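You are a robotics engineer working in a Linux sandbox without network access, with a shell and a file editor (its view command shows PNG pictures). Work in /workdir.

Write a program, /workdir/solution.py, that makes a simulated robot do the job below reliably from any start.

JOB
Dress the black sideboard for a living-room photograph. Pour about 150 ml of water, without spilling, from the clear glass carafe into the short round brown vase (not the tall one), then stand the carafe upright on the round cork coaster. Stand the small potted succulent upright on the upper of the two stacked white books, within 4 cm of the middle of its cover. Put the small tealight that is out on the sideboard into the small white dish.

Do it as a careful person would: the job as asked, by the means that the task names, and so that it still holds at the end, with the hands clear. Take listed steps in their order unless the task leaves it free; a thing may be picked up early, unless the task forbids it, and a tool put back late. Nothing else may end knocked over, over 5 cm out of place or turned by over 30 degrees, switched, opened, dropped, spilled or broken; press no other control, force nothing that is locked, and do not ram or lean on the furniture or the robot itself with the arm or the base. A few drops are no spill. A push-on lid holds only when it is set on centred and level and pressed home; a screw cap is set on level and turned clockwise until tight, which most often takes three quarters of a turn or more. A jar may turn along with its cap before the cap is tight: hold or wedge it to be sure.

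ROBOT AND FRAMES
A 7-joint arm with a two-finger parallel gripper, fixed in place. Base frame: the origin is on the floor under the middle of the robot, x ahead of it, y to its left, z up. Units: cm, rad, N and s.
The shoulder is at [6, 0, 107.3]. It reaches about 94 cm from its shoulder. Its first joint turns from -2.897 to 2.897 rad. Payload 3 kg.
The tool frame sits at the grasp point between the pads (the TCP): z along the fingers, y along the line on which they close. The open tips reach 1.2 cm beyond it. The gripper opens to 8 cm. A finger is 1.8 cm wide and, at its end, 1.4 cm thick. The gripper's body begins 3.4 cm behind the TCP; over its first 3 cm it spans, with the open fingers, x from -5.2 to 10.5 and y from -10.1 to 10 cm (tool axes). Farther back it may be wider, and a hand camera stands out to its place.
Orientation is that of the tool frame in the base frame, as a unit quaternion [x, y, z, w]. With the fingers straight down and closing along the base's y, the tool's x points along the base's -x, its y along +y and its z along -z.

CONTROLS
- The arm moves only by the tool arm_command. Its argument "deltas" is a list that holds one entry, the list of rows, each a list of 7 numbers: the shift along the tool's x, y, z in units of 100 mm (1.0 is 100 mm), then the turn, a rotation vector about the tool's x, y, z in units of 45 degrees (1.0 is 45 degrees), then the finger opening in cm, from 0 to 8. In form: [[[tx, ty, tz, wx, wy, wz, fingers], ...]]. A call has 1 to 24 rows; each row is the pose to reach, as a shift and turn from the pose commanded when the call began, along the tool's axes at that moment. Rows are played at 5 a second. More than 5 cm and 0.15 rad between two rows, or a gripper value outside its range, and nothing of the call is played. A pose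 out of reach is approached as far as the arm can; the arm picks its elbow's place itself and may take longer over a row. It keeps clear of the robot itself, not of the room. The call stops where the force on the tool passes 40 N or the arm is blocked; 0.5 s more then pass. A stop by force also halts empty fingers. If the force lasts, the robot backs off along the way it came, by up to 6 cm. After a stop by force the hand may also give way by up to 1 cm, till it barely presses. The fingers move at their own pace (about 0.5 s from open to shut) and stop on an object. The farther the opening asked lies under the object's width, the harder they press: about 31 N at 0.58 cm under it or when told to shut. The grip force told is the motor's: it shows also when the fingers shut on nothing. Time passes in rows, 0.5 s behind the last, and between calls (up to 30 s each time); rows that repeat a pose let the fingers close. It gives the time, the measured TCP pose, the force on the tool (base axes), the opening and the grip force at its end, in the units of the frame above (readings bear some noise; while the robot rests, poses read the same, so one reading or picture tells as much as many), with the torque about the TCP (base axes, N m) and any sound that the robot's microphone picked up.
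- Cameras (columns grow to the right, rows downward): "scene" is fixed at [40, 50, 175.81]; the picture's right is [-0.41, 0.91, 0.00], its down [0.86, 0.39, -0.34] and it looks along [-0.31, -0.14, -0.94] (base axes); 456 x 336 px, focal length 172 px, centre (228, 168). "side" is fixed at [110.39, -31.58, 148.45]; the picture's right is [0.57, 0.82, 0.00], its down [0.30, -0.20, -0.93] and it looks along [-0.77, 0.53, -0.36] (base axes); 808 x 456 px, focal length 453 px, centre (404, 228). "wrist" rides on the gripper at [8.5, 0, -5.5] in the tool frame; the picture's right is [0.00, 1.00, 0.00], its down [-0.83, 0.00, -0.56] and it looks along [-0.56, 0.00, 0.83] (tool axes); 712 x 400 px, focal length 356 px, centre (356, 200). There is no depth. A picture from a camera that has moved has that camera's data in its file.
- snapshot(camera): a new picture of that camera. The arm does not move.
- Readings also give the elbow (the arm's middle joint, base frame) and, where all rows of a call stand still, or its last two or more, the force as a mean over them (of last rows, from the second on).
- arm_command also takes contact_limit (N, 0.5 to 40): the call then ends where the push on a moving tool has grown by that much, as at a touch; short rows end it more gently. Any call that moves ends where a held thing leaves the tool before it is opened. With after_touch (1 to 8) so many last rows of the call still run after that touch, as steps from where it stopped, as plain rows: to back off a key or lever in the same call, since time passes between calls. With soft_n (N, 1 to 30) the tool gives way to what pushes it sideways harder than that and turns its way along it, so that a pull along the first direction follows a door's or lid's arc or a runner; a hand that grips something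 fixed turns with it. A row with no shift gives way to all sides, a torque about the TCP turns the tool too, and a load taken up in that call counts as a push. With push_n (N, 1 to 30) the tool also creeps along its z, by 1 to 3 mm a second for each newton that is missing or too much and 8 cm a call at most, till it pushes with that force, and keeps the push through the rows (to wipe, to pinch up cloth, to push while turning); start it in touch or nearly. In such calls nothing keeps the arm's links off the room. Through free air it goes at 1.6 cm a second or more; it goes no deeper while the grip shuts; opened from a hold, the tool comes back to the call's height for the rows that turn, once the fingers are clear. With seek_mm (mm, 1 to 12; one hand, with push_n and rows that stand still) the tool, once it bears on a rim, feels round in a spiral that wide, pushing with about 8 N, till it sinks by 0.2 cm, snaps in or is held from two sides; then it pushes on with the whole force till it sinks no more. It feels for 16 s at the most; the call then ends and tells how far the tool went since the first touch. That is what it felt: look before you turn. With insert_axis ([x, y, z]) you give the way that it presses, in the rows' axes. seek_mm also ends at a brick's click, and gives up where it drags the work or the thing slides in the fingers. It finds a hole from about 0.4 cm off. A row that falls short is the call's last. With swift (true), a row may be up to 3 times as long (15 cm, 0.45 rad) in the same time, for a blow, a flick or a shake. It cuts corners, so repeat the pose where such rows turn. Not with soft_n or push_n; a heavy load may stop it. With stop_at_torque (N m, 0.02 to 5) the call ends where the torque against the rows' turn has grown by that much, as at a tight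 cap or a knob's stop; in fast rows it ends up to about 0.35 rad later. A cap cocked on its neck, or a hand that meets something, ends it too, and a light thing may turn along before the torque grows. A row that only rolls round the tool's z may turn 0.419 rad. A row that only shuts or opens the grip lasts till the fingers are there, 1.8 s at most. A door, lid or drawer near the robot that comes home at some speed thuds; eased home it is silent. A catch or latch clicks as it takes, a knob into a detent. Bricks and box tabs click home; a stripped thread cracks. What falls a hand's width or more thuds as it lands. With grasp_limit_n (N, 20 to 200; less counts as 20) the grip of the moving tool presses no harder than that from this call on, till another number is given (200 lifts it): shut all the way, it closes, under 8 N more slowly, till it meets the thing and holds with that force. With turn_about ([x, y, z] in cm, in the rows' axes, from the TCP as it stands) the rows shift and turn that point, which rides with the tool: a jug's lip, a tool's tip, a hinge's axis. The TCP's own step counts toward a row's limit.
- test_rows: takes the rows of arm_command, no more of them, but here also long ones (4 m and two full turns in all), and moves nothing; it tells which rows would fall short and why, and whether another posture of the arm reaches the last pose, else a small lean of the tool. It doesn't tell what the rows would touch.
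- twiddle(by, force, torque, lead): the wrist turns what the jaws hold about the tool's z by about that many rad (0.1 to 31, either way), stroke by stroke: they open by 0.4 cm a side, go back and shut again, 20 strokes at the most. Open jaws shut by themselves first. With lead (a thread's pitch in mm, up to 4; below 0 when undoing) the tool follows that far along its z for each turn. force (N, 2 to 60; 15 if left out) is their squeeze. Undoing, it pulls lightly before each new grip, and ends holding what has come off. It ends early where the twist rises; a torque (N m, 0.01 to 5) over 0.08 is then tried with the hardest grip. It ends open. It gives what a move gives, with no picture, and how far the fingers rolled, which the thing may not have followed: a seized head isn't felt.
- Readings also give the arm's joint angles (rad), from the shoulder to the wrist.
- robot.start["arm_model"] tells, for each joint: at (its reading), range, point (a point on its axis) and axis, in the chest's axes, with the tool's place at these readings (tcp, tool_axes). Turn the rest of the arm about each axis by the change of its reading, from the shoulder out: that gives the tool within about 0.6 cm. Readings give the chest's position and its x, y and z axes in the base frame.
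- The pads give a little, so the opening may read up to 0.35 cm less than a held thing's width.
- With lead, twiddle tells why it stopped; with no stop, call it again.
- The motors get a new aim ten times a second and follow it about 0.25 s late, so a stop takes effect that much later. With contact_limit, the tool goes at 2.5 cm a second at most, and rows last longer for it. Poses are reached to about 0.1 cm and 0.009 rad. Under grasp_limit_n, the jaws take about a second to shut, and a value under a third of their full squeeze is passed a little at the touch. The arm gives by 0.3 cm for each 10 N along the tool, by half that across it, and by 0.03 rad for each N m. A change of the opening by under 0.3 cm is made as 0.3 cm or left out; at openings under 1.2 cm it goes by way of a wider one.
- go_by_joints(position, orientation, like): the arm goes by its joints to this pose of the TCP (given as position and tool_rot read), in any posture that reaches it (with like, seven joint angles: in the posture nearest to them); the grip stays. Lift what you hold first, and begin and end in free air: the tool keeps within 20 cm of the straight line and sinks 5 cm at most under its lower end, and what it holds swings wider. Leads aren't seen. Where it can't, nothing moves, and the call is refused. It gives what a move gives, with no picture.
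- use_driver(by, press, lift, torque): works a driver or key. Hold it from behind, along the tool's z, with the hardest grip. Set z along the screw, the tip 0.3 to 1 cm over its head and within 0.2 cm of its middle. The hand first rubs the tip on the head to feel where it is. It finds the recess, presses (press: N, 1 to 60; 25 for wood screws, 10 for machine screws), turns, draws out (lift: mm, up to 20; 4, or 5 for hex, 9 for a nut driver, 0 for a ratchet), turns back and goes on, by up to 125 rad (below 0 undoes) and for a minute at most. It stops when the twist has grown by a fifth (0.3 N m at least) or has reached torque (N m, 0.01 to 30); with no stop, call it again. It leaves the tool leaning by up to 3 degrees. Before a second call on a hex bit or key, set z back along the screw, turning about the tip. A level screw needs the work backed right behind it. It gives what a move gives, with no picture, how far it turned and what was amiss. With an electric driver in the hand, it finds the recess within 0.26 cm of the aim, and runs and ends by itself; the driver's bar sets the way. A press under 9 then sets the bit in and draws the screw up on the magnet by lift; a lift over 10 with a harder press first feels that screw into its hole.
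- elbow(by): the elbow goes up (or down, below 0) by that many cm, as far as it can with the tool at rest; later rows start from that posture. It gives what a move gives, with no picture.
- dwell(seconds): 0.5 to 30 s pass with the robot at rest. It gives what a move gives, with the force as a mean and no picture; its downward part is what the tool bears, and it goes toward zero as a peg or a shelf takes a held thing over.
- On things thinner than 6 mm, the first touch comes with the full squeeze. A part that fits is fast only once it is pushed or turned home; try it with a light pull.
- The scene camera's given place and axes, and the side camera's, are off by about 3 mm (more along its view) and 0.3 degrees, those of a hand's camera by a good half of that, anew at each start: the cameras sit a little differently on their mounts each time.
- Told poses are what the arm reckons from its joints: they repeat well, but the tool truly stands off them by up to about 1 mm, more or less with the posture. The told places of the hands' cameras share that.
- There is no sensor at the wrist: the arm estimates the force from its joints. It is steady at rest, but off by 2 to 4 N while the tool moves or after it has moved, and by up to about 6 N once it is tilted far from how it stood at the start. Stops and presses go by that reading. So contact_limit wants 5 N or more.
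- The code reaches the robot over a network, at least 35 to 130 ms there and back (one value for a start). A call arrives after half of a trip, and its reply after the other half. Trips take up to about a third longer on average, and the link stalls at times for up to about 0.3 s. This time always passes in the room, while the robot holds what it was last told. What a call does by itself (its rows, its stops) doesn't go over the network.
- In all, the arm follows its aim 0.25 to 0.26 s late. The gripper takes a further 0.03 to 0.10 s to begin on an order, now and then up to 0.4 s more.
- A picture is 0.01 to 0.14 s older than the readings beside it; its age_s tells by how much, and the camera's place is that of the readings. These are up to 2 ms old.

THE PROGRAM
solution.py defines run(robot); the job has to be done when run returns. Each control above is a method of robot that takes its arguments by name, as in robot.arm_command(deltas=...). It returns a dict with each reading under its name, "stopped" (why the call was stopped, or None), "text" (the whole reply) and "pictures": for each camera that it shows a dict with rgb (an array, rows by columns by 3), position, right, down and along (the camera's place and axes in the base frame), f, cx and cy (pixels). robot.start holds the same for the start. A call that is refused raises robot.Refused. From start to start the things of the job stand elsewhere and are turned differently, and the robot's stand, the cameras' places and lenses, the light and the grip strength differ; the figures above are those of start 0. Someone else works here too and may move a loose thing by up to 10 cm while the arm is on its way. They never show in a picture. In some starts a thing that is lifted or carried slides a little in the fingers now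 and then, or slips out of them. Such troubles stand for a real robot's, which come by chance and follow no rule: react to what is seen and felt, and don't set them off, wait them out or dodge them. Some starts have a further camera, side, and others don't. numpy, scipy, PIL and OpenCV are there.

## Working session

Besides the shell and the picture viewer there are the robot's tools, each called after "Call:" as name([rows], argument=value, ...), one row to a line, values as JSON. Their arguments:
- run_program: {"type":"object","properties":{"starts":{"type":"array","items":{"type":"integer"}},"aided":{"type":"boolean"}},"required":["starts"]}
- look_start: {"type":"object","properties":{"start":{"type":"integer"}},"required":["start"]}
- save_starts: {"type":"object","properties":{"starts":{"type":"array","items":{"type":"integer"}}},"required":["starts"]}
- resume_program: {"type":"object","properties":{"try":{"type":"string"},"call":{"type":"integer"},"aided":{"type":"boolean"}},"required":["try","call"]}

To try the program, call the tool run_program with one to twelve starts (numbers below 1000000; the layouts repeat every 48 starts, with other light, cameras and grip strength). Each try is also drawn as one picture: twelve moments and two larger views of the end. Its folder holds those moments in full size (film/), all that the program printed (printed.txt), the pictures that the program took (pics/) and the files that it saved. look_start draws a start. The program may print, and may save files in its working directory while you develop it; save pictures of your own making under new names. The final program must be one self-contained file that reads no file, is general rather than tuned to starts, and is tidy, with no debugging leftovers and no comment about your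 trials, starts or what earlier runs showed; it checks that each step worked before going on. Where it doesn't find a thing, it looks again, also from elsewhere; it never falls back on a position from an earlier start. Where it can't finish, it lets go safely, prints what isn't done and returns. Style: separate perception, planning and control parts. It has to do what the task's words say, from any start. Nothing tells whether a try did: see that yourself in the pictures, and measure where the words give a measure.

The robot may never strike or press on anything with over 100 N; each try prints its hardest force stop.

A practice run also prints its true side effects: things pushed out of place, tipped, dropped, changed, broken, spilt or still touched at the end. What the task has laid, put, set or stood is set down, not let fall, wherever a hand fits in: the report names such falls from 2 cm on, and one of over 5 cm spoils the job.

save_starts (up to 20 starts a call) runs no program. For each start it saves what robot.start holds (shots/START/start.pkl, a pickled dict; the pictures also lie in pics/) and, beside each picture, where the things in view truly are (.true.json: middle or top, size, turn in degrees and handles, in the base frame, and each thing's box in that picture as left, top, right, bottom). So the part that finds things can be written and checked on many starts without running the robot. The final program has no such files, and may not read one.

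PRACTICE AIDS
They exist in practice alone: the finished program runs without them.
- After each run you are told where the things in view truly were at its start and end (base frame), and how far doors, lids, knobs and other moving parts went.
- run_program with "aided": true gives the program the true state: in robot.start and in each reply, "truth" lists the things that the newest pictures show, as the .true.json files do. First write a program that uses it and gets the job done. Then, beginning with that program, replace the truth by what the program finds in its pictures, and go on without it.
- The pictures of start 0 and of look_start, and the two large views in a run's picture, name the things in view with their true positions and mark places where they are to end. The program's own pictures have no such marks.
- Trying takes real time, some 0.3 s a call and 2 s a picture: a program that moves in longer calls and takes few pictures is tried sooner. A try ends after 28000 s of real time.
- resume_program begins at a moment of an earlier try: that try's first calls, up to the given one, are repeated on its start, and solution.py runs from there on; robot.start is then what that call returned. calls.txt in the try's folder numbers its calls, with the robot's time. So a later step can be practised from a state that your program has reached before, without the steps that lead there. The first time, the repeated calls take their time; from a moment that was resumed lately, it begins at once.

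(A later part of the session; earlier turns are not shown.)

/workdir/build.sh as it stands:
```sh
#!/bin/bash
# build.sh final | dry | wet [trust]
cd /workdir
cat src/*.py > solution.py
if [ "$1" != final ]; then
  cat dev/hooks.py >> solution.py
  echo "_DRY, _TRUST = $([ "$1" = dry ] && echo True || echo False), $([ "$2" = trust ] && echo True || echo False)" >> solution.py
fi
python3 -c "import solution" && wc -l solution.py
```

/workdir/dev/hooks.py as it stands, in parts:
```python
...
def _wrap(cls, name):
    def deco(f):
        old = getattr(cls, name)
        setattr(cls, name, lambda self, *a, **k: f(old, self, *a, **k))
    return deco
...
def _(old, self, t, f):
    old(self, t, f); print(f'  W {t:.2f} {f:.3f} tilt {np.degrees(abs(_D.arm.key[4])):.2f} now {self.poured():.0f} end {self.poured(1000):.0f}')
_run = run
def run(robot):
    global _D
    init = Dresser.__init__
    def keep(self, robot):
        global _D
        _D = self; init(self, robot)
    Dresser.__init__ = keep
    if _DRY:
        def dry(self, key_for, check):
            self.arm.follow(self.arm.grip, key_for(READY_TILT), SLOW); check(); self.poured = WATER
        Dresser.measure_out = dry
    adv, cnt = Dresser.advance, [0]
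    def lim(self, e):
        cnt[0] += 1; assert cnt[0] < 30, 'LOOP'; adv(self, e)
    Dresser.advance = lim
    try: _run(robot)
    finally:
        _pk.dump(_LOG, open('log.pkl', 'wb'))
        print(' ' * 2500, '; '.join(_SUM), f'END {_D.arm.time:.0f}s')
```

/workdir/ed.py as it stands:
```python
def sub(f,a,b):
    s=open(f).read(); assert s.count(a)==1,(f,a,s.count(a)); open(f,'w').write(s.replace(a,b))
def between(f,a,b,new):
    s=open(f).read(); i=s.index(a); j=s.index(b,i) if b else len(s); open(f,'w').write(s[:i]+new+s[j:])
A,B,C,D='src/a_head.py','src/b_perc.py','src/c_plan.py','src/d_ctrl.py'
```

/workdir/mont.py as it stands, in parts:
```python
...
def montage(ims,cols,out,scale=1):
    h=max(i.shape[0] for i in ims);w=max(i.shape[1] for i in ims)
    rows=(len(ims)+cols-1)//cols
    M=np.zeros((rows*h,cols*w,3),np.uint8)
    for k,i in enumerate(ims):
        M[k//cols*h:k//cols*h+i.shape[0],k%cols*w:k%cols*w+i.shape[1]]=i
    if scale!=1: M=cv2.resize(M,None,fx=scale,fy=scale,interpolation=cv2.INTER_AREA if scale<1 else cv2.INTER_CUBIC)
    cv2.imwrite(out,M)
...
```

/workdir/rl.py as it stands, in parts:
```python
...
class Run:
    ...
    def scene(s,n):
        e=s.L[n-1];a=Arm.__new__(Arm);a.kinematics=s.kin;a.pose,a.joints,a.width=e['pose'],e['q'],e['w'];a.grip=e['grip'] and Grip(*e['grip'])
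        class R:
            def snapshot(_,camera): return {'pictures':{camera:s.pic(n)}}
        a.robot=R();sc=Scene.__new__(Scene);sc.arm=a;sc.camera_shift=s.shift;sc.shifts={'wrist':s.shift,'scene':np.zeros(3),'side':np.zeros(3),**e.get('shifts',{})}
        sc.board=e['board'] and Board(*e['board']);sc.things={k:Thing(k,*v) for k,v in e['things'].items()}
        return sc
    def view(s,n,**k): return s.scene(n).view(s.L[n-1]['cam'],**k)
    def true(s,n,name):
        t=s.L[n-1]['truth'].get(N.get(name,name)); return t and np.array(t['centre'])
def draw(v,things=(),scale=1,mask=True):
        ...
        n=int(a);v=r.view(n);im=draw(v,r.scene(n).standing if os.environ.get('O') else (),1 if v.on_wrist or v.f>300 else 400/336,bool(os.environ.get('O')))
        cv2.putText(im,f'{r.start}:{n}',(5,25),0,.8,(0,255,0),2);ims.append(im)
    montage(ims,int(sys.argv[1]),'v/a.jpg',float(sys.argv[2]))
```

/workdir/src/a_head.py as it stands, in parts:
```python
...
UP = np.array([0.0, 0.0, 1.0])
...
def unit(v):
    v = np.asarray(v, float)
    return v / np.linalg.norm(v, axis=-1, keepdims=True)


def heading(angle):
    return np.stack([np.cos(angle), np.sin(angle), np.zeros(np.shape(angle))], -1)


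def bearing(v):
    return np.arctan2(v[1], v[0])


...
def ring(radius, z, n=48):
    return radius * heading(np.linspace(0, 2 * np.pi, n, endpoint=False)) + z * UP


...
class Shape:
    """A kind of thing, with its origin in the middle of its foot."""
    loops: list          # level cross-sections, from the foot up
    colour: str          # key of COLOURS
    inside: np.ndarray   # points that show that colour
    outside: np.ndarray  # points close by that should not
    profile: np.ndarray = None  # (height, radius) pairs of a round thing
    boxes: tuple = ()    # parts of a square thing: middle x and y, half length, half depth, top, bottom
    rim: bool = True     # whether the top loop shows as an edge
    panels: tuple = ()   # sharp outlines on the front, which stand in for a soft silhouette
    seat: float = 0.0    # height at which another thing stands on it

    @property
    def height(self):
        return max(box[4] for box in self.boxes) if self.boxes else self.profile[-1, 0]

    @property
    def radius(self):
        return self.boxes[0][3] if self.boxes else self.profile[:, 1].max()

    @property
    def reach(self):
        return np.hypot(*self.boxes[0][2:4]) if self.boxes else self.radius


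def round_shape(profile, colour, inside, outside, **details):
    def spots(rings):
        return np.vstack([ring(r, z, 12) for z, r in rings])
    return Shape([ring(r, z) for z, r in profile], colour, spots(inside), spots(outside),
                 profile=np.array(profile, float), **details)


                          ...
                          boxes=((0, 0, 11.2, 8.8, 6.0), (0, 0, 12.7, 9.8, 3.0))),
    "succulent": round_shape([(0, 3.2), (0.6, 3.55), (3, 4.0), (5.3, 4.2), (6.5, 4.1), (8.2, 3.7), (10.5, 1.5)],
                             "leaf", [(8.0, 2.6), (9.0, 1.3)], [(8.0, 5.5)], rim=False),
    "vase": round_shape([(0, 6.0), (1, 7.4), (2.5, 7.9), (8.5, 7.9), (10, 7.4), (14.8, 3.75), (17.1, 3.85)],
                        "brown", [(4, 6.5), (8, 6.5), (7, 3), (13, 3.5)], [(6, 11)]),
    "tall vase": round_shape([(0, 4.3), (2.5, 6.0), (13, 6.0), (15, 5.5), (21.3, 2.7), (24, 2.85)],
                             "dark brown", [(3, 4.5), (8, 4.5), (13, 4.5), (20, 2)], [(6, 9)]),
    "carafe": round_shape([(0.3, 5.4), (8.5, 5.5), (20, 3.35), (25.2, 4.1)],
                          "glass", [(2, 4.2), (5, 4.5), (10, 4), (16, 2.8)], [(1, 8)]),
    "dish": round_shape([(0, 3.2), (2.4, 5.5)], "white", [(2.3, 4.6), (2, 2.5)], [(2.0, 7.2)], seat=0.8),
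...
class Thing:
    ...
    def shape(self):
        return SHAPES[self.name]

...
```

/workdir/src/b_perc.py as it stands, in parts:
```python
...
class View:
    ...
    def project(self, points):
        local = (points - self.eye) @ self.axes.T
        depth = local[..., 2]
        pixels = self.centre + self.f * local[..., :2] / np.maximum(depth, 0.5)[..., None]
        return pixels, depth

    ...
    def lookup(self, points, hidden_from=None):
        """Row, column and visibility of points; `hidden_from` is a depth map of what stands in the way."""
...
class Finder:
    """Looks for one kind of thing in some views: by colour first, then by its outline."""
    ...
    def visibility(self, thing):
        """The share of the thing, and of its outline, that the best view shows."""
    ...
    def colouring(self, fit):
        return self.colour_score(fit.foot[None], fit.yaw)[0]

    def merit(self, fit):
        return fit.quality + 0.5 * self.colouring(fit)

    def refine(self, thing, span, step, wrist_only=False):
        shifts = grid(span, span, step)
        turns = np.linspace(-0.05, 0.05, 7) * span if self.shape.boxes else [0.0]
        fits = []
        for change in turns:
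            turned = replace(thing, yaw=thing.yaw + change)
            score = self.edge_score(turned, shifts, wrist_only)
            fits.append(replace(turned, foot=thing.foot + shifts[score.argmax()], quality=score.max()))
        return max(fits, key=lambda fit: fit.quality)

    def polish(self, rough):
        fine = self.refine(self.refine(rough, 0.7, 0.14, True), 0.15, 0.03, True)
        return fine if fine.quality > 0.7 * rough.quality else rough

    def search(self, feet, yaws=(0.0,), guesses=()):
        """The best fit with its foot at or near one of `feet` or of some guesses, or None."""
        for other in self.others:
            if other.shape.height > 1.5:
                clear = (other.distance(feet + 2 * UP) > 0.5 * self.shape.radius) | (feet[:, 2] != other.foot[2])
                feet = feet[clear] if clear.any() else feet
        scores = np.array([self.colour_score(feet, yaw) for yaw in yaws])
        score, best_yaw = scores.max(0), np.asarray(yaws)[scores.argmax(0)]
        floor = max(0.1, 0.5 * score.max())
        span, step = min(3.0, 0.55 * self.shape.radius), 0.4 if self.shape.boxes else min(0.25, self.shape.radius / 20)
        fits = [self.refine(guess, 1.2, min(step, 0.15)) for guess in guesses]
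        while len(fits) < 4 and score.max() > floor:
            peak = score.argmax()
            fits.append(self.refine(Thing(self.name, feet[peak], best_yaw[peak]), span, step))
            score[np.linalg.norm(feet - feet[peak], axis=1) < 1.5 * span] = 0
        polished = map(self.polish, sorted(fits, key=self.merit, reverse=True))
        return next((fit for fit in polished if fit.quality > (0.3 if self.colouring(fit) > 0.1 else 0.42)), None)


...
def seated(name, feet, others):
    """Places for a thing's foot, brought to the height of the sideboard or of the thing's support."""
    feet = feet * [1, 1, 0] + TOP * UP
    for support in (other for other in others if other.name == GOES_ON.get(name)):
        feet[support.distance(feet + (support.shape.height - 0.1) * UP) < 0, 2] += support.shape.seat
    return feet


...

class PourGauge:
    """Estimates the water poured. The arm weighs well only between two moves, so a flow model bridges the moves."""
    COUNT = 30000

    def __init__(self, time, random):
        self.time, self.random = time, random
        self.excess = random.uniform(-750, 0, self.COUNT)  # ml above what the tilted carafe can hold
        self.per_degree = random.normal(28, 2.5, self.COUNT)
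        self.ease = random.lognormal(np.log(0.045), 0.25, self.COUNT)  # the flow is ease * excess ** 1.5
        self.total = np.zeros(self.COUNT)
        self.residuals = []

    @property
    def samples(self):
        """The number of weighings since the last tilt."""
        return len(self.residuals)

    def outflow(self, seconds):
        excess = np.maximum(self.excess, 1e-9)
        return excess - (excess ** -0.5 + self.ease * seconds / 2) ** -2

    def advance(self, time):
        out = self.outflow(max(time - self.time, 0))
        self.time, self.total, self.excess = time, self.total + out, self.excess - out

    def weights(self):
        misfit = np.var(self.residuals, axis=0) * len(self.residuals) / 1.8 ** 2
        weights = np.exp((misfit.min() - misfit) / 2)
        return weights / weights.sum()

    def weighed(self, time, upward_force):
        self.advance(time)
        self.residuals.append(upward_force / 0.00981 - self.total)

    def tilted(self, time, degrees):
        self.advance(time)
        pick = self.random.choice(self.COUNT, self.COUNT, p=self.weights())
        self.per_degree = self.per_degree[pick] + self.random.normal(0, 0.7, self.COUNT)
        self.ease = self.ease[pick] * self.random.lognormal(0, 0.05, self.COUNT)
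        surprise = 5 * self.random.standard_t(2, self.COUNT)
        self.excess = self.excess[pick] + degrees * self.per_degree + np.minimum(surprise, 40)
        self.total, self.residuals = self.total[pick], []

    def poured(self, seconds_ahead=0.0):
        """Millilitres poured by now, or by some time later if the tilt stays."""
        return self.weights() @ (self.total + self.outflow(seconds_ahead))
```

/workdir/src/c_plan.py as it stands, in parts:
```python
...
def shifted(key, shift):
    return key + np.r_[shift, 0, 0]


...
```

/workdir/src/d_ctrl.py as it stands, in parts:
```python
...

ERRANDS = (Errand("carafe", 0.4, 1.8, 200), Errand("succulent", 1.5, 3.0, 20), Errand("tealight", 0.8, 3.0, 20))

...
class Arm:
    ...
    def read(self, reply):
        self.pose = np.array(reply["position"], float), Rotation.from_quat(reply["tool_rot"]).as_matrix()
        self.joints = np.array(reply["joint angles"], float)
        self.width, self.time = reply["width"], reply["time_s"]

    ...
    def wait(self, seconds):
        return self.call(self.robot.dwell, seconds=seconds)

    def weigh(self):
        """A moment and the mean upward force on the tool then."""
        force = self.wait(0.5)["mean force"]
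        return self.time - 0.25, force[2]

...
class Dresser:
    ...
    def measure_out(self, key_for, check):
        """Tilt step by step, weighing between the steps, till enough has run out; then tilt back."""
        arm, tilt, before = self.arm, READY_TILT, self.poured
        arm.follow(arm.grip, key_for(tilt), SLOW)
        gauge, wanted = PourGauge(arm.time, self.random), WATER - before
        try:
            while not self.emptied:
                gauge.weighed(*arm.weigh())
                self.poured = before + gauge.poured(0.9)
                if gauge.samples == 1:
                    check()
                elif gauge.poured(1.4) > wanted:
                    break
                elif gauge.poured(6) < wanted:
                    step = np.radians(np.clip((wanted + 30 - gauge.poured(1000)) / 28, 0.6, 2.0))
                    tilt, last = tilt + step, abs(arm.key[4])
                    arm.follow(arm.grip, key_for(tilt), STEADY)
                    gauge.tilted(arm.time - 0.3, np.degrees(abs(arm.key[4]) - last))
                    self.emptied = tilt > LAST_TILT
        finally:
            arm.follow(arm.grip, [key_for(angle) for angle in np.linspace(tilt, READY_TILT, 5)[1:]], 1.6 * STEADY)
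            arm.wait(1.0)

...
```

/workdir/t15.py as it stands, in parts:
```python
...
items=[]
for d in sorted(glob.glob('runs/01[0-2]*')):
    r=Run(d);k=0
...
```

```bash
cd /workdir && export OMP_NUM_THREADS=1 OPENBLAS_NUM_THREADS=1 && (timeout 560 python3 t15.py carafe '[(0.5,5.4),(8.2,5.5),(19.6,3.3),(22,3.5),(25.2,4.05)]' > o1.txt 2>&1 &  timeout 560 python3 t15.py vase '[(0,6.2),(1.3,7.1),(2.5,7.8),(7.9,7.9),(10,7.4),(12.4,5.7),(14.6,3.8),(15.7,3.5),(17.1,3.8)]' > o2.txt 2>&1; wait); tail -qn2 o1.txt o2.txt | python3 -c "
import sys,re
print(re.sub(r'(\d\.\d\d\d)\d+',r'\1',sys.stdin.read()))"; grep -E '^  W' runs/012_start50/printed.txt | tail -22 | tr '\n' ';'; echo; grep -E '^  W' runs/012_start58/printed.txt | tail -22| tr '\n' ';'
```

```text
0.05 0.561 [[0.8, 5.45], [8.35, 5.45], [19.900, 3.3], [21.4, 3.5], [25.2, 4.05]]
[0.4  0.47 0.56 0.65]
0.05 0.498 [[-1.200, 6.2], [1.3, 7.3], [2.5, 7.8], [8.8, 7.800], [10.0, 7.4], [12.4, 5.6], [14.299, 4.0], [15.7, 3.5], [17.1, 3.8]]
[0.4  0.46 0.51 0.53]

  W 65.25 -8.300 tilt 70.07 now 0 end 0;  W 66.65 -8.320 tilt 70.07 now 0 end 0;  W 68.55 -9.640 tilt 71.79 now 0 end 2;  W 69.95 -9.620 tilt 71.79 now 0 end 1;  W 71.85 -9.320 tilt 74.05 now 2 end 7;  W 73.45 -9.290 tilt 74.05 now 1 end 1;  W 75.35 -9.030 tilt 75.87 now 3 end 8;  W 76.85 -9.020 tilt 75.87 now 0 end 1;  W 78.75 -9.730 tilt 78.12 now 2 end 7;  W 80.25 -9.700 tilt 78.12 now 1 end 2;  W 82.35 -10.150 tilt 80.16 now 4 end 10;  W 83.75 -10.150 tilt 80.16 now 0 end 0;  W 85.65 -9.710 tilt 81.94 now 1 end 5;  W 87.15 -9.710 tilt 81.94 now 0 end 0;  W 89.15 -9.780 tilt 83.83 now 2 end 6;  W 90.65 -9.770 tilt 83.83 now 0 end 1;  W 92.75 -8.090 tilt 86.30 now 4 end 11;  W 94.25 -7.940 tilt 86.30 now 39 end 69;  W 96.15 -8.790 tilt 87.76 now 64 end 107;  W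 97.65 -8.620 tilt 87.66 now 82 end 114;  W 99.55 -8.950 tilt 90.30 now 124 end 188;  W 101.05 -8.700 tilt 90.38 now 150 end 193;
  W 218.35 -3.650 tilt 70.29 now 0 end 0;  W 219.85 -3.630 tilt 70.29 now 0 end 0;  W 221.65 -4.880 tilt 71.88 now 0 end 1;  W 223.15 -4.870 tilt 71.88 now 0 end 0;  W 225.25 -4.680 tilt 74.19 now 2 end 5;  W 226.75 -4.700 tilt 74.19 now 0 end 0;  W 228.55 -5.490 tilt 75.68 now 1 end 2;  W 229.95 -5.540 tilt 75.68 now 0 end 0;  W 231.85 -5.750 tilt 78.27 now 2 end 5;  W 233.25 -5.790 tilt 78.27 now 0 end 0;  W 235.15 -4.820 tilt 79.70 now 1 end 2;  W 236.55 -4.830 tilt 79.70 now 0 end 0;  W 238.55 -5.220 tilt 82.48 now 3 end 9;  W 240.05 -5.210 tilt 82.48 now 0 end 1;  W 241.85 -5.430 tilt 83.75 now 1 end 4;  W 243.25 -5.310 tilt 83.75 now 30 end 54;  W 245.05 -3.950 tilt 86.22 now 65 end 121;  W 246.45 -3.720 tilt 86.22 now 91 end 131;  W 248.35 -2.850 tilt 87.55 now 122 end 172;  W 249.75 -2.490 tilt 87.55 now 172 end 228;
```

```bash
cd /workdir && grep -E '^   t' runs/012_start58/printed.txt | awk '$2>230 && $2<256' | sed -E 's/ q .*//; s/ +/ /g'; cat > lv.py <<'E'
# waterline before/after for wet runs
from rl import *
def level(v,th,half=50):
    a=bearing(v.eye-th.foot)+np.radians(np.arange(-half,half,.5));z=np.arange(9,-1,-1/40)
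    q=v.project(th.foot+5.4*heading(a)+z[:,None,None]*UP)[0].astype(np.float32)
    im=cv2.remap(np.ascontiguousarray(v.rgb[...,::-1]),q[...,0],q[...,1],cv2.INTER_CUBIC)
    g=np.median(np.gradient(cv2.GaussianBlur(im.astype(np.float32).mean(2),(0,0),2),axis=0),1)
    pk=[(round(float(z[k]),2),round(float(g[k]),1)) for k in range(1,len(z)-1) if abs(g[k])>.25 and abs(g[k])>=max(abs(g[k-1]),abs(g[k+1])) and z[k]>1]
    im=np.uint8(np.clip((im-np.percentile(im,2))*255./(np.percentile(im,98)-np.percentile(im,2)+1),0,255))
    for h in range(9): cv2.putText(im,f'-{h}',(0,(9-h)*40+4),0,.4,(0,0,255))
    return im,pk
ims=[]
for d in sys.argv[1:]:
    r=Run(d);held=[n for n,e in enumerate(r.L,1) if e['grip'] and e['grip'][0]=='carafe'];c=[[],[]]
    for n,e in enumerate(r.L,1):
        if e['cam']!='wrist' or held[0]<=n<=held[-1]: continue
        aft=n>held[-1];sc=r.scene(len(r.L) if aft else held[0]-1);t=sc.things['carafe'];v=r.view(n)
        f=Finder('carafe',[v],r.scene(n).standing if aft else sc.standing)
        if v.lookup(t.foot+ring(5.4,4),f.hidden[0])[2].mean()>.9:
            el=np.degrees(np.arcsin(unit(v.eye-t.foot-4*UP)[2]));c[aft].append((el+.3*np.linalg.norm(v.eye-t.foot),n,v,f,t,el))
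    for cc in c:
        for _,n,v,f,t,el in sorted(cc,key=lambda x:x[0])[:int(os.environ.get('K',2))]:
            im,pk=level(v,f.polish(f.refine(t,1.2,.15)));cv2.putText(im,f'{r.start}:{n}',(60,15),0,.5,(0,255,0));ims.append(im);print(r.start,n,f'el{el:.0f} d{np.linalg.norm(v.eye-t.foot):.0f}',pk)
montage(ims,8,'v/a.jpg',1)
E
export OMP_NUM_THREADS=1; python3 lv.py t50 t58
```

```text
 t 230.2 [ 11.95 86.71 121.99] F [0.92, 1.0, -5.54] w 6.96 38.8
 t 231.0 [ 11.87 86.97 122.05] F [1.0, 1.0, -5.6] w 6.96 38.5
 t 232.1 [ 11.88 86.96 122.05] F [1.34, 0.93, -5.75] w 6.96 38.6
 t 233.5 [ 11.88 86.96 122.04] F [1.32, 0.95, -5.79] w 6.96 39.4
 t 234.3 [ 11.87 86.96 122.03] F [1.0, 0.5, -4.8] w 6.96 38.7
 t 235.4 [ 11.85 86.97 122. ] F [1.04, 0.59, -4.82] w 6.96 38.7
 t 236.8 [ 11.85 86.97 122. ] F [1.03, 0.58, -4.83] w 6.96 38.7
 t 237.8 [ 11.68 87.05 122.1 ] F [1.0, 0.0, -5.1] w 6.96 39.5
 t 238.8 [ 11.69 87.05 122.12] F [1.13, 0.16, -5.22] w 6.96 39.1
 t 240.3 [ 11.69 87.05 122.12] F [1.13, 0.17, -5.21] w 6.96 38.9
 t 241.0 [ 11.56 87.09 122.04] F [1.0, 0.7, -5.5] w 6.96 39.2
 t 242.1 [ 11.58 87.14 122.04] F [1.03, 0.82, -5.43] w 6.96 38.8
 t 243.5 [ 11.57 87.14 122.05] F [0.86, 0.98, -5.31] w 6.96 39.4
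 t 244.2 [ 11.5 87.16 122.14] F [0.3, 0.5, -4.2] w 6.96 38.9
 t 245.3 [ 11.5 87.16 122.14] F [0.41, 0.36, -3.95] w 6.96 39.0
 t 246.7 [ 11.5 87.16 122.13] F [0.44, 0.37, -3.72] w 6.96 39.0
 t 247.5 [ 11.39 87.23 122.09] F [1.4, -0.4, -3.9] w 6.96 39.1
 t 248.6 [ 11.35 87.19 122.05] F [1.29, -0.38, -2.85] w 6.96 38.4
 t 250.0 [ 11.35 87.19 122.04] F [1.25, -0.35, -2.49] w 6.96 38.9
 t 251.6 [ 12.08 86.43 121.9 ] F [0.3, 2.0, -4.1] w 6.96 38.8
 t 253.1 [ 12.05 86.43 121.88] F [0.08, 2.06, -4.06] w 6.96 38.9
50 6 el49 d39 [(5.3, -0.6), (4.97, 4.9)]
50 3 el55 d66 [(5.37, 1.7)]
50 64 el34 d42 [(8.55, -0.3), (7.32, -0.4), (7.27, -0.3), (7.22, -0.4), (7.05, 0.6), (6.07, 0.4), (5.67, -0.6), (4.77, -0.8), (4.45, 3.5), (4.17, -0.5), (3.9, 0.3), (3.82, 0.4), (3.77, 0.4), (3.55, -0.5), (3.4, -0.4), (3.35, -0.3), (3.17, 0.3), (3.1, 0.4), (2.75, -0.3), (2.67, -0.4), (2.42, 0.6), (2.37, 0.7), (2.15, -0.3), (1.92, 0.3), (1.67, -2.6), (1.15, -0.5), (1.05, -0.3)]
50 65 el45 d74 [(8.72, -0.3), (4.6, -0.8), (4.1, 2.7), (3.5, -0.3), (3.42, -0.4), (3.35, -0.4), (2.97, 0.3), (2.82, 0.3), (2.72, 0.4), (1.32, -1.6), (1.25, -1.6), (1.2, -1.6)]
58 41 el49 d40 [(5.67, 2.4), (1.42, 0.5), (1.1, -5.2)]
58 34 el49 d39 [(6.1, -0.3), (5.72, 2.4), (1.4, 0.5), (1.07, -5.1)]
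58 100 el46 d47 [(5.85, -0.3), (5.77, -0.3), (5.57, -0.7), (5.25, 4.2), (5.0, -0.5), (3.97, 0.4), (3.92, 0.5), (3.62, -0.4), (2.3, 0.3), (1.97, -2.4), (1.47, -0.9), (1.42, -0.9), (1.35, -0.9), (1.25, -1.1), (1.2, -0.9), (1.02, 0.5)]
58 86 el55 d45 [(7.97, 0.3), (4.55, -0.6), (4.12, 3.1), (3.7, -0.3), (3.57, -0.3)]
```

View /workdir/v/a.jpg

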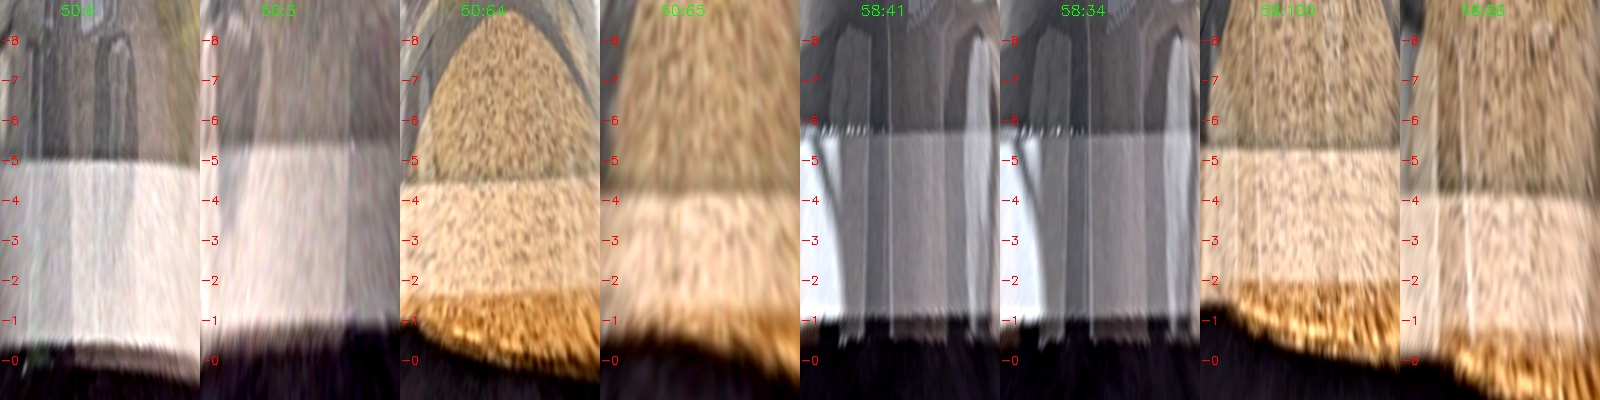

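```bash
cd /workdir && export OMP_NUM_THREADS=1; grep -E 'seen carafe' runs/012_start50/printed.txt | tail -3;  grep -E 'seen carafe' runs/012_start58/printed.txt | tail -3; python3 - <<'E'
from rl import *
ims=[]
for s,ns in (('t50',[6,64,65]),('t58',[41,100,86])):
    r=Run(s)
    for n in ns:
        v=r.view(n);t=r.scene(n).things['carafe'];f=Finder('carafe',[v],r.scene(n).standing);g=f.polish(f.refine(t,1.2,.15));print(s,n,t.foot,g.foot,g.quality,r.true(n,'carafe'))
        ims.append(draw(v,[g]))
montage(ims,3,'v/a.jpg',.7)
E
```

```text
  seen carafe [37.75 35.15 98.2 ] 0 q0.59 err [0.15 0.05]
  seen carafe [37.69 35.18 98.2 ] 0 q0.51 err [0.09 0.08]
  seen carafe [52.94 53.99 98.8 ] 6 q0.56 err [-0.06 -0.01]
  seen carafe [31.68 39.   98.2 ] 0 q0.48 err [-0.32  0.3 ]
  seen carafe [31.46 38.91 98.2 ] 0 q0.43 err [-0.54  0.21]
  seen carafe [44.21 58.7  98.8 ] 37 q0.55 err [-0.19  0.  ]
t50 6 [37.42 35.27 98.2 ] [37.87 35.09 98.2 ] 0.6422155675851703 [ 37.6  35.1 110.8]
t50 64 [52.94 53.99 98.8 ] [53.21 53.19 98.8 ] 0.5343821417289852 [ 53.   54.  111.4]
t50 65 [52.94 53.99 98.8 ] [52.67 53.9  98.8 ] 0.5210351461685765 [ 53.   54.  111.4]
t58 41 [31.83 38.82 98.2 ] [31.71 38.88 98.2 ] 0.6533565166208125 [ 32.   38.7 110.8]
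t58 100 [44.21 58.7  98.8 ] [43.67 58.46 98.8 ] 0.49526345101785574 [ 44.4  58.7 111.4]
t58 86 [43.82 58.1  98.8 ] [44.21 58.7  98.8 ] 0.5496233968958281 [ 44.4  58.7 111.4]
```

View /workdir/v/a.jpg

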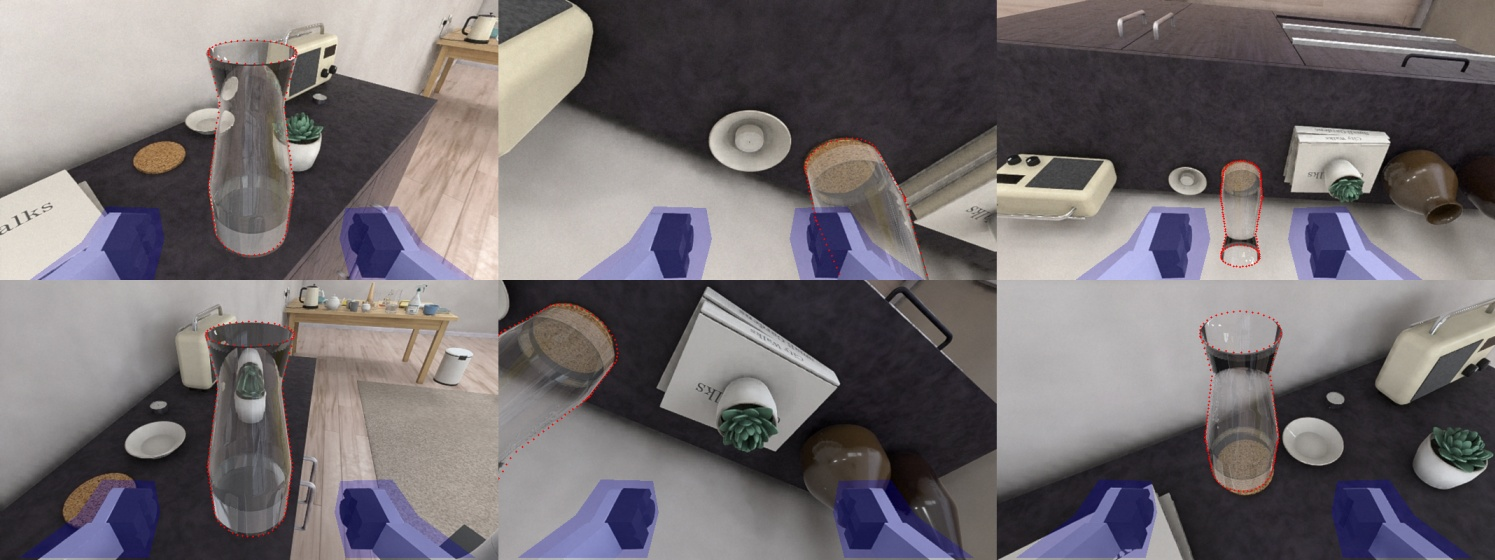

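```bash
cd /workdir && ls runs | tr '\n' ' '; ls runs/012_start58; grep -n 'dwell' runs/012_start58/calls.txt | head -3 | cut -c1-400; for d in runs/00[6-9]*; do echo $d; grep -ciE 'moment| M ' $d/printed.txt; done; sed -n 60,66p runs/008_start25/printed.txt | cut -c1-300
```

```text
003_start25 004_start25 005_start25 006_start25 007_start25 007_start73 008_start25 008_start73 009_start101 009_start104 009_start106 009_start111 009_start114 009_start115 009_start117 009_start120 009_start128 009_start131 009_start96 009_start97 010_start48 010_start49 011_start50 011_start51 011_start52 011_start53 011_start54 011_start55 011_start56 011_start57 012_start50 012_start53 012_start58 calls.txt
film
film.png
log.pkl
pics
printed.txt
solution.py
144:144 218.6 s dwell
146:146 220.1 s dwell
148:148 221.9 s dwell
runs/006_start25
31
runs/007_start25
2
runs/007_start73
2
runs/008_start25
8
runs/008_start73
8
runs/009_start101
0
runs/009_start104
0
runs/009_start106
0
runs/009_start111
0
runs/009_start114
0
runs/009_start115
0
runs/009_start117
0
runs/009_start120
0
runs/009_start128
0
runs/009_start131
0
runs/009_start96
0
runs/009_start97
0
```

```bash
cd /workdir && grep -iE 'moment| M ' runs/006_start25/printed.txt | cut -c1-260 | head -40; ls runs/008_start25 runs/007_start25; tail -30 runs/008_start25/printed.txt | cut -c1-200
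```

```text
in t 8.1 p [ 41.83 -25.47 106.33] F [1.7, 1.0, 0.7] M [-0.03, 0.1, -0.01] w 8.0 0.0 q [-0.36 -0.33 -0.24  2.43 -0.09  1.03  0.5 ] 
in t 19.2 p [ 41.49 -25.41 106.38] F [2.7, -0.3, 1.6] M [0.11, 0.16, -0.02] w 8.0 0.1 q [-0.3  -0.34 -0.3   2.44 -0.12  1.03 -0.  ] 
in t 28.6 p [ 43.11 -23.46 109.26] F [1.2, 1.2, 1.4] M [-0.03, 0.05, -0.01] w 8.0 0.1 q [-0.16 -0.37 -0.37  2.38 -0.15  1.11 -0.7 ] stopped in row 2: the force on the tool changed by as much a
in t 42.7 p [ 41.43 -23.75 106.37] F [2.0, 1.2, 0.9] M [0.06, 0.09, 0.04] w 8.0 1.8 q [-0.12 -0.39 -0.44  2.46 -0.18  1.05 -1.05] stopped in row 8: the force on the tool changed by as much a
joints t 53.5 p [ 39.47 -10.27 128.23] F [0.7, 1.8, 2.5] M [-0.28, 0.68, -0.07] w 8.0 0.0 q [-0.67 -0.44 -0.23  2.4   1.25  2.02  1.13] 
pre t 55.2 p [ 39.51 -10.26 118.23] F [-0.5, 1.3, 0.3] M [-0.06, 0.53, -0.12] w 8.0 0.1 q [-0.66 -0.33 -0.25  2.52  1.17  1.96  0.88] 
at t 59.8 p [ 42.97  -0.86 118.18] F [-1.2, 1.1, 1.6] M [-0.19, 0.61, -0.24] w 8.0 0.0 q [-0.58 -0.46 -0.06  2.65  1.37  1.79  0.93] 
open mean [-1.21, 1.28, 1.54] M [-0.18, 0.6, -0.25] w 8.0 q [-0.58 -0.46 -0.06  2.65  1.37  1.79  0.93] err [0.08 0.   0.  ] 
shut t 65.9 p [ 42.97  -0.87 118.18] F [-1.1, 1.6, 1.6] M [-0.18, 0.6, -0.27] w 6.94 40.9 q [-0.58 -0.46 -0.06  2.65  1.37  1.79  0.93] 
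lifted mean [-0.01, 2.98, -8.42] M [-0.18, 0.71, -0.24] w 6.94 q [-0.58 -0.59 -0.07  2.5   1.44  1.83  1.22] err [-0.04 -0.07 -0.25] 
by vase mean [0.04, 1.45, -6.68] M [-0.34, 0.7, -0.13] w 6.9 q [-0.22  0.19  1.01  1.74  1.97  0.47  0.95] err [-0.15  0.    0.  ] 
60 mean [1.05, 1.42, -6.25] M [0.11, 1.54, 0.01] w 6.9 q [-0.1   0.16  0.9   1.92  2.26  0.57 -0.39] err [0.18 0.15 0.01] 
66 mean [2.12, -0.3, -5.99] M [-0.06, 1.65, 0.12] w 6.9 q [-0.09  0.15  0.89  1.94  2.3   0.57 -0.52] err [ 0.19 -0.12  0.26] 
66 mean [2.13, -0.25, -5.99] M [-0.03, 1.65, 0.12] w 6.9 q [-0.09  0.15  0.89  1.94  2.3   0.57 -0.52] err [ 0.19 -0.12  0.26] 
72 mean [-0.32, 1.23, -7.4] M [0.13, 1.62, -0.15] w 6.9 q [-0.07  0.14  0.89  1.95  2.32  0.58 -0.64] err [0.15 0.09 0.08] 
72 mean [-0.29, 1.19, -7.43] M [0.15, 1.62, -0.16] w 6.9 q [-0.07  0.14  0.89  1.95  2.32  0.58 -0.64] err [0.15 0.09 0.08] 
76 mean [1.65, 2.14, -7.94] M [0.12, 1.72, 0.02] w 6.9 q [-0.07  0.13  0.88  1.95  2.32  0.58 -0.7 ] err [ 0.07  0.06 -0.08] 
76 mean [1.62, 2.14, -7.93] M [0.12, 1.7, 0.0] w 6.9 q [-0.07  0.13  0.88  1.95  2.32  0.58 -0.7 ] err [ 0.07  0.06 -0.08] 
79 mean [0.6, 1.0, -6.21] M [0.05, 1.64, -0.02] w 6.9 q [-0.06  0.13  0.88  1.95  2.32  0.57 -0.74] err [ 0.06 -0.15  0.2 ] 
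79 mean [0.57, 0.94, -6.28] M [0.04, 1.63, -0.03] w 6.9 q [-0.06  0.13  0.88  1.95  2.32  0.57 -0.74] err [ 0.06 -0.15  0.2 ] 
82 mean [0.53, 0.85, -5.71] M [-0.11, 1.67, -0.03] w 6.9 q [-0.06  0.12  0.87  1.95  2.33  0.57 -0.8 ] err [-0.16 -0.16  0.01] 
82 mean [0.57, 0.83, -5.69] M [-0.12, 1.69, 0.01] w 6.9 q [-0.06  0.12  0.87  1.95  2.33  0.57 -0.8 ] err [-0.16 -0.16  0.01] 
85 mean [1.31, 1.57, -6.66] M [0.04, 1.63, -0.08] w 6.9 q [-0.05  0.11  0.87  1.95  2.32  0.58 -0.83] err [-0.06  0.2   0.2 ] 
85 mean [1.33, 1.57, -6.51] M [0.03, 1.59, -0.05] w 6.9 q [-0.05  0.11  0.87  1.95  2.32  0.58 -0.83] err [-0.06  0.2   0.2 ] 
88 mean [0.35, 1.32, -5.81] M [0.08, 1.44, -0.07] w 6.9 q [-0.05  0.1   0.86  1.95  2.32  0.57 -0.88] err [ 0.09  0.05 -0.12] 
88 mean [0.35, 1.34, -5.43] M [0.05, 1.43, -0.06] w 6.9 q [-0.05  0.1   0.86  1.95  2.32  0.57 -0.88] err [ 0.09  0.05 -0.12] 
91 mean [0.35, 1.1, -5.67] M [0.12, 1.37, -0.09] w 6.9 q [-0.04  0.09  0.86  1.95  2.32  0.57 -0.93] err [0.   0.04 0.09] 
91 mean [0.32, 1.1, -5.38] M [0.1, 1.34, -0.1] w 6.9 q [-0.04  0.09  0.86  1.95  2.32  0.57 -0.93] err [0.   0.04 0.09] 
moment: [0.1, 1.34, -0.1]
upright mean [0.84, 2.01, -4.07] M [-0.38, 0.63, -0.05] w 6.9 q [-0.23  0.2   1.02  1.74  1.97  0.47  0.94] err [-0.15  0.    0.  ] 
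down t 188.9 p [ 42.92  -0.87 118.22] F [0.6, 0.9, -3.5] M [-0.18, 0.57, -0.06] w 6.9 40.4 q [-0.61 -0.46 -0.04  2.66  1.38  1.8   0.93] stopped in row 10: the force on the tool changed by as much 
runs/007_start25:
calls.txt
film
film.png
pics
printed.txt
solution.py

runs/008_start25:
calls.txt
film
film.png
flow.pkl
pics
printed.txt
solution.py
    [43.1, -0.4, 110.8] 174.0 0
    [46.6, 54.5, 106.7] -176.0 0
    [43.1, -0.4, 110.8] 174.0 0
    [43.1, -0.4, 110.8] 174.0 0
at t 9.3 p [ 42.96  -0.76 118.22] F [0.6, 1.8, 1.5] M [-0.21, 0.55, -0.08] w 8.0 0.1 q [-0.55 -0.46 -0.09  2.66  1.37  1.78  0.93] 
shut t 10.8 p [ 42.99  -0.78 118.22] F [0.6, 1.8, 1.7] M [-0.23, 0.57, -0.11] w 6.94 41.0 q [-0.55 -0.46 -0.09  2.66  1.37  1.78  0.93] 
    [43.1, -0.4, 110.8] 174.0 0
real 50.162577867507935 25.6
    [60.3, 49.3, 121.1] -138.0 83
    [60.3, 49.3, 121.2] -136.0 84
real 351.26123881340027 48.0
    [60.0, 49.3, 122.3] -118.0 89
    [60.0, 49.3, 122.3] -117.0 89
real 783.4711713790894 66.2
down t 81.3 p [ 42.93  -0.79 118.33] F [1.5, 2.2, -3.0] M [-0.21, 0.65, 0.12] w 6.96 40.6 q [-0.58 -0.47 -0.07  2.66  1.38  1.78  0.93] stopped in row 10: the force on the tool changed by as much 
    [42.9, -0.5, 110.9] 173.0 1
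open t 82.9 p [ 42.91  -0.84 118.33] F [0.5, 0.7, 4.0] M [-0.28, 0.73, 0.08] w 8.0 0.1 q [-0.58 -0.47 -0.07  2.66  1.38  1.78  0.93] 
    [42.8, -0.6, 110.8] 173.0 0
back 1 t 83.7 p [ 42.62  -1.66 118.17] F [0.8, 0.7, 3.1] M [-0.21, 0.67, 0.04] w 8.0 0.0 q [-0.58 -0.45 -0.09  2.65  1.35  1.8   0.92] 
    [42.7, -0.6, 110.8] 173.0 0
back 2 t 84.7 p [ 42.23  -2.62 118.15] F [-0.2, 1.2, 2.0] M [-0.06, 0.65, -0.12] w 8.0 0.2 q [-0.59 -0.44 -0.11  2.64  1.33  1.82  0.92] 
    [42.7, -0.6, 110.8] 173.0 0
back 4 t 85.7 p [ 41.62  -4.56 118.22] F [1.5, 1.0, 2.4] M [-0.24, 0.63, 0.07] w 8.0 0.1 q [-0.61 -0.42 -0.14  2.61  1.29  1.85  0.91] 
    [42.7, -0.6, 110.8] 173.0 0
back 22 t 87.7 p [ 35.48 -21.45 118.13] F [1.1, 2.2, -0.2] M [-0.12, 0.6, -0.01] w 8.0 0.1 q [-0.74 -0.08 -0.41  2.25  1.01  2.19  0.8 ] 
    [42.7, -0.6, 110.8] 173.0 0
```

```bash
cd /workdir && export OMP_NUM_THREADS=1 OPENBLAS_NUM_THREADS=1 && python3 - <<'E'
from ed import *
sub(A,'[(0.3, 5.4), (8.5, 5.5), (20, 3.35), (25.2, 4.1)]','[(0.6, 5.4), (8.2, 5.5), (19.6, 3.3), (22, 3.5), (25.2, 4.05)]')
sub(A,'[(0, 6.0), (1, 7.4), (2.5, 7.9), (8.5, 7.9), (10, 7.4), (14.8, 3.75), (17.1, 3.85)]','[(0, 6.2), (1.3, 7.2), (2.5, 7.8), (8.4, 7.85), (10, 7.4), (14.3, 4.0), (15.7, 3.5), (17.1, 3.8)]')
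E
cat > t16.py <<'E'
# true and chance levels of the confirm looks
from rl import *
from collections import defaultdict
rng=np.random.default_rng(0);R=defaultdict(list);X=defaultdict(list)
for d in sorted(glob.glob('runs/01[0-2]*')):
    r=Run(d);txt=open(d+'/printed.txt').read().split('\n');n=0;k=defaultdict(int)
    for l in txt:
        w=l.split()
        if w[:1]==['pic']:
            if w[2]=='wrist': n=int(w[1])
        elif n>5 and (w[:1]==['seen'] or (w[1:2]==['saw'] and 'NONE' in l and len(l)<100)):
            name=w[1] if w[0]=='seen' else w[2]
            if name not in ('carafe','vase','succulent','tealight') or k[name]>6: continue
            k[name]+=1;sc=r.scene(n);v=r.view(n);c=r.true(n,name);t=Thing(name,seated(name,c[None],sc.standing)[0]);f=Finder(name,[v],sc.standing)
            g=f.polish(f.refine(t,1.2,.15));R[name].append((g.quality,f.colouring(g),f.visibility(g),r.start,n))
            for _ in range(6):
                b=f.polish(f.refine(replace(t,foot=t.foot+rng.uniform(3.3,10)*heading(rng.uniform(0,7))),1.2,.15));X[name].append((b.quality,f.colouring(b),f.merit(g)-f.merit(b)))
            n=0
for k in R:
    a=np.array(R[k]);b=np.array(X[k]);print(k,len(a),'true q',np.percentile(a[:,0],[0,5,50]),'c',np.percentile(a[:,1],[0,5,50]),'| chance q',np.percentile(b[:,0],[50,90,99,100]),'c',np.percentile(b[:,1],[50,90,100]),'dmerit',np.percentile(b[:,2],[0,2,10]));print(a[np.argsort(a[:,0])[:3]].round(2).tolist())
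E
python3 t16.py
```

```text
carafe 58 true q [0.33 0.45 0.55] c [-0.02  0.    0.16] | chance q [0.15 0.24 0.34 0.4 ] c [0.05 0.24 0.52] dmerit [0.08 0.16 0.28]
[[0.33, 0.03, 0.29, 52.0, 10.0], [0.37, 0.01, 0.4, 51.0, 32.0], [0.44, -0.02, 0.38, 56.0, 10.0]]
succulent 57 true q [0.24 0.32 0.5 ] c [0.68 0.82 0.87] | chance q [0.15 0.26 0.31 0.37] c [-0.06  0.21  0.86] dmerit [0.07 0.34 0.53]
[[0.24, 0.78, 0.52, 48.0, 36.0], [0.28, 0.86, 0.61, 57.0, 32.0], [0.31, 0.83, 0.83, 49.0, 34.0]]
tealight 58 true q [0.   0.47 0.69] c [0.   0.27 0.84] | chance q [0.11 0.22 0.29 0.47] c [0.   0.   0.52] dmerit [0.   0.   0.55]
[[0.0, 0.0, 0.0, 50.0, 78.0], [0.0, 0.0, 0.0, 50.0, 90.0], [0.44, 0.28, 0.85, 57.0, 48.0]]
vase 13 true q [0.44 0.44 0.49] c [-0.02 -0.01  0.03] | chance q [0.14 0.19 0.21 0.22] c [0.02 0.18 0.33] dmerit [0.17 0.24 0.27]
[[0.44, 0.38, 0.47, 57.0, 15.0], [0.45, 0.02, 0.43, 55.0, 15.0], [0.46, 0.02, 0.45, 51.0, 15.0]]
```

```bash
cd /workdir && export OMP_NUM_THREADS=1 OPENBLAS_NUM_THREADS=1 && python3 - <<'E'
from ed import *
sub(A,'''    seat: float = 0.0    # height at which another thing stands on it
''','''    seat: float = 0.0    # height at which another thing stands on it
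    edges_needed: tuple = (0.42, 0.3)  # least edge score of a sighting where the colour is missing, and where it agrees
''')
between(A,'    "succulent": round_shape','    "tall vase"','''    "succulent": round_shape([(0, 3.2), (0.6, 3.55), (3, 4.0), (5.3, 4.2), (6.5, 4.1), (8.2, 3.7), (10.5, 1.5)],
                             "leaf", [(8.0, 2.6), (9.0, 1.3)], [(8.0, 5.5)], rim=False, edges_needed=(0.42, 0.22)),
    "vase": round_shape([(0, 6.2), (1.3, 7.2), (2.5, 7.8), (8.4, 7.85), (10, 7.4), (14.3, 4), (15.7, 3.5), (17.1, 3.8)],
                        "brown", [(4, 6.5), (8, 6.5), (7, 3), (13, 3.5)], [(6, 11)], edges_needed=(0.3, 0.3)),
''')
sub(A,'[(2, 4.2), (5, 4.5), (10, 4), (16, 2.8)], [(1, 8)]),','[(2, 4.2), (5, 4.5), (10, 4), (16, 2.8)], [(1, 8)], edges_needed=(0.3, 0.3)),')
sub(B,'''        polished = map(self.polish, sorted(fits, key=self.merit, reverse=True))
        return next((fit for fit in polished if fit.quality > (0.3 if self.colouring(fit) > 0.1 else 0.42)), None)''',
'''        return next(filter(self.convincing, map(self.polish, sorted(fits, key=self.merit, reverse=True))), None)''')
sub(B,'''    def refine(self, thing, span''','''    def convincing(self, fit):
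        return fit.quality > self.shape.edges_needed[int(self.colouring(fit) > 0.1)]

    def refine(self, thing, span''')
between(B,'class PourGauge:',None,'''class PourGauge:
    """Estimates the water poured, by weighting many guesses.

    The arm's force reading has a bias that changes with each move, so it weighs only what runs out while the arm
    rests. A model of the flow over the lip bridges the moves.
    """
    COUNT = 30000
    PER_DEGREE = 29.0  # ml that the carafe holds less for each degree of tilt
    EASE = 0.04        # the flow is this times the excess to the power of 1.5
    NOISE = 1.6        # of one weighing, in ml

    def __init__(self, time, random):
        self.time, self.random = time, random
        self.excess = random.uniform(-750, 0, self.COUNT)  # ml above what the tilted carafe can hold
        self.per_degree = random.normal(self.PER_DEGREE, 1.5, self.COUNT)
        self.ease = self.EASE * random.lognormal(0, 0.15, self.COUNT)
        self.total, self.bias, self.misfit = np.zeros((3, self.COUNT))
        self.bias_variance, self.force, self.samples = 1e8, np.zeros(3), 0

    def outflow(self, seconds):
        excess = np.maximum(self.excess, 1e-9)
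        return excess - (excess ** -0.5 + self.ease * seconds / 2) ** -2

    def advance(self, time):
        out = self.outflow(max(time - self.time, 0))
        self.time, self.total, self.excess = time, self.total + out, self.excess - out

    def weights(self):
        weights = np.exp(self.misfit.min() - self.misfit)
        return weights / weights.sum()

    def weighed(self, time, newtons):
        """Take in a force reading; a sideways change in it shows that the bias has shifted."""
        self.advance(time)
        force = np.asarray(newtons) / 0.00981
        self.bias_variance += np.sum((force - self.force)[:2] ** 2) / 2 + (25 if self.samples == 1 else 0)
        variance = self.bias_variance + self.NOISE ** 2
        surprise = force[2] - self.total - self.bias
        self.misfit += 3 * np.log1p(surprise ** 2 / variance / 5)
        self.bias += surprise * self.bias_variance / variance
        self.bias_variance *= self.NOISE ** 2 / variance
        self.force, self.samples = force, self.samples + 1

    def tilted(self, time, degrees):
        self.advance(time)
        pick = self.random.choice(self.COUNT, self.COUNT, p=self.weights())
        self.per_degree = self.per_degree[pick] + self.random.normal(0, 0.3, self.COUNT)
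        self.ease = self.ease[pick] * self.random.lognormal(0, 0.03, self.COUNT)
        sag = np.minimum(3 * self.random.standard_t(2, self.COUNT), 15)  # the carafe may give in the fingers
        self.excess = self.excess[pick] + degrees * self.per_degree + sag
        self.total, self.misfit = self.total[pick], np.zeros(self.COUNT)
        self.bias_variance, self.samples = 1e8, 0

    def poured(self, seconds_ahead=0.0):
        """Millilitres poured by now, or by some time later if the tilt stays."""
        return self.weights() @ (self.total + self.outflow(seconds_ahead))
''')
sub(D,'''        """A moment and the mean upward force on the tool then."""
        force = self.wait(0.5)["mean force"]
        return self.time - 0.25, force[2]''','''        """A moment and the mean force on the tool then."""
        force = self.wait(0.5)["mean force"]
        return self.time - 0.25, force''')
between(D,'                elif gauge.poured(6) < wanted:','                    tilt, last','''                elif gauge.samples > 2 and gauge.poured(8) < wanted and gauge.poured(1) - gauge.poured() < 4:
                    step = np.radians(np.clip((wanted + 20 - gauge.poured(1000)) / gauge.PER_DEGREE, 0.6, 1.6))
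''')
sub('dev/hooks.py',"{f:.3f} tilt","{f} tilt")
sub('dev/hooks.py',"_run = run",'''@_wrap(PourGauge, 'tilted')
def _(old, self, t, d):
    old(self, t, d); print(f'  T {t:.2f} {d:.2f}')
_run = run''')
sub('dev/hooks.py',"' ' * 2500","' ' * 2000")
E
./build.sh wet; grep -A3 -B6 'go refused' runs/012_start50/printed.txt | head -30 | cut -c1-200; grep -A1 -B4 'go refused' runs/012_start53/printed.txt | head -14 | cut -c1-200
```

```text
1760 solution.py
  seen dish [65.2  45.09 98.2 ] 0 q0.86 err [-0.3   0.09]
  seen coaster [53.5  53.59 98.2 ] 0 q0.78 err [-0.3   0.09]
  seen tealight [79.22 15.61 98.2 ] 0 q0.86 err [-0.08  0.31]
9s > take
   t 23.7 [ 20.63  37.48 135.54] F [-0.4, -0.7, 3.2] w 8.0 0.1 q [ 1.21  0.03 -0.07  1.25  0.1   2.41 -0.64] 
   t 25.5 [ 24.51  22.83 135.33] F [-0.5, 2.5, 2.4] w 8.0 0.1 q [ 1.26 -0.46  0.04  1.87 -0.6   2.24 -0.84] 
26s go refused
[ 1.42 -0.95  0.07  2.49 -1.32  2.07 -1.04]
   t 27.1 [ 33.31  14.44 133.13] F [-0.8, 1.6, 4.0] w 8.0 0.1 q [ 1.33 -0.53 -0.29  1.92 -0.65  2.22 -0.64] 
   t 29.0 [ 19.12  35.26 121.22] F [-2.1, 0.3, 1.3] w 8.0 0.1 q [ 1.47 -0.54  0.31  2.63 -1.35  1.64 -1.03] 
--
  seen tealight [65.42 44.17 99.  ] 0 q0.55 err [-0.18 -0.13]
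225s > stand_back
   t 226.9 [ 25.21  23.09 148.17] F [2.2, -1.1, 1.1] w 4.68 0.0 q [ 0.86 -0.41  0.01  1.35  0.01  2.19 -0.  ] 
   pic 65 wrist
   pic 66 scene
Done, with about 159 ml poured.
                                                                                                                                                                                                        
141s > take
141s ! take: there is no free way to the carafe
Setback: there is no free way to the carafe.
141s > take
141s go refused
[ 1.21  0.68  0.35  0.92 -2.08  2.46 -1.97]
--
   t 279.4 [ 35.42  47.19 118.75] F [-1.87, 1.91, -0.86] w 7.99 0.1 q [ 1.33 -0.3  -0.16  2.47 -2.21  0.9  -0.76] 
   t 281.9 [ 32.85  45.79 118.73] F [-0.9, 3.1, -0.9] w 7.99 0.1 q [ 1.34 -0.38 -0.12  2.54 -2.15  0.93 -0.79] 
   t 283.9 [ 28.45  43.31 118.66] F [-0.1, 2.5, -2.0] w 7.99 0.1 q [ 1.35 -0.5  -0.04  2.66 -2.06  0.98 -0.84] 
284s > take
284s go refused
[ 1.43 -1.14 -0.29  2.57 -2.04  0.59 -1.52]
--
```

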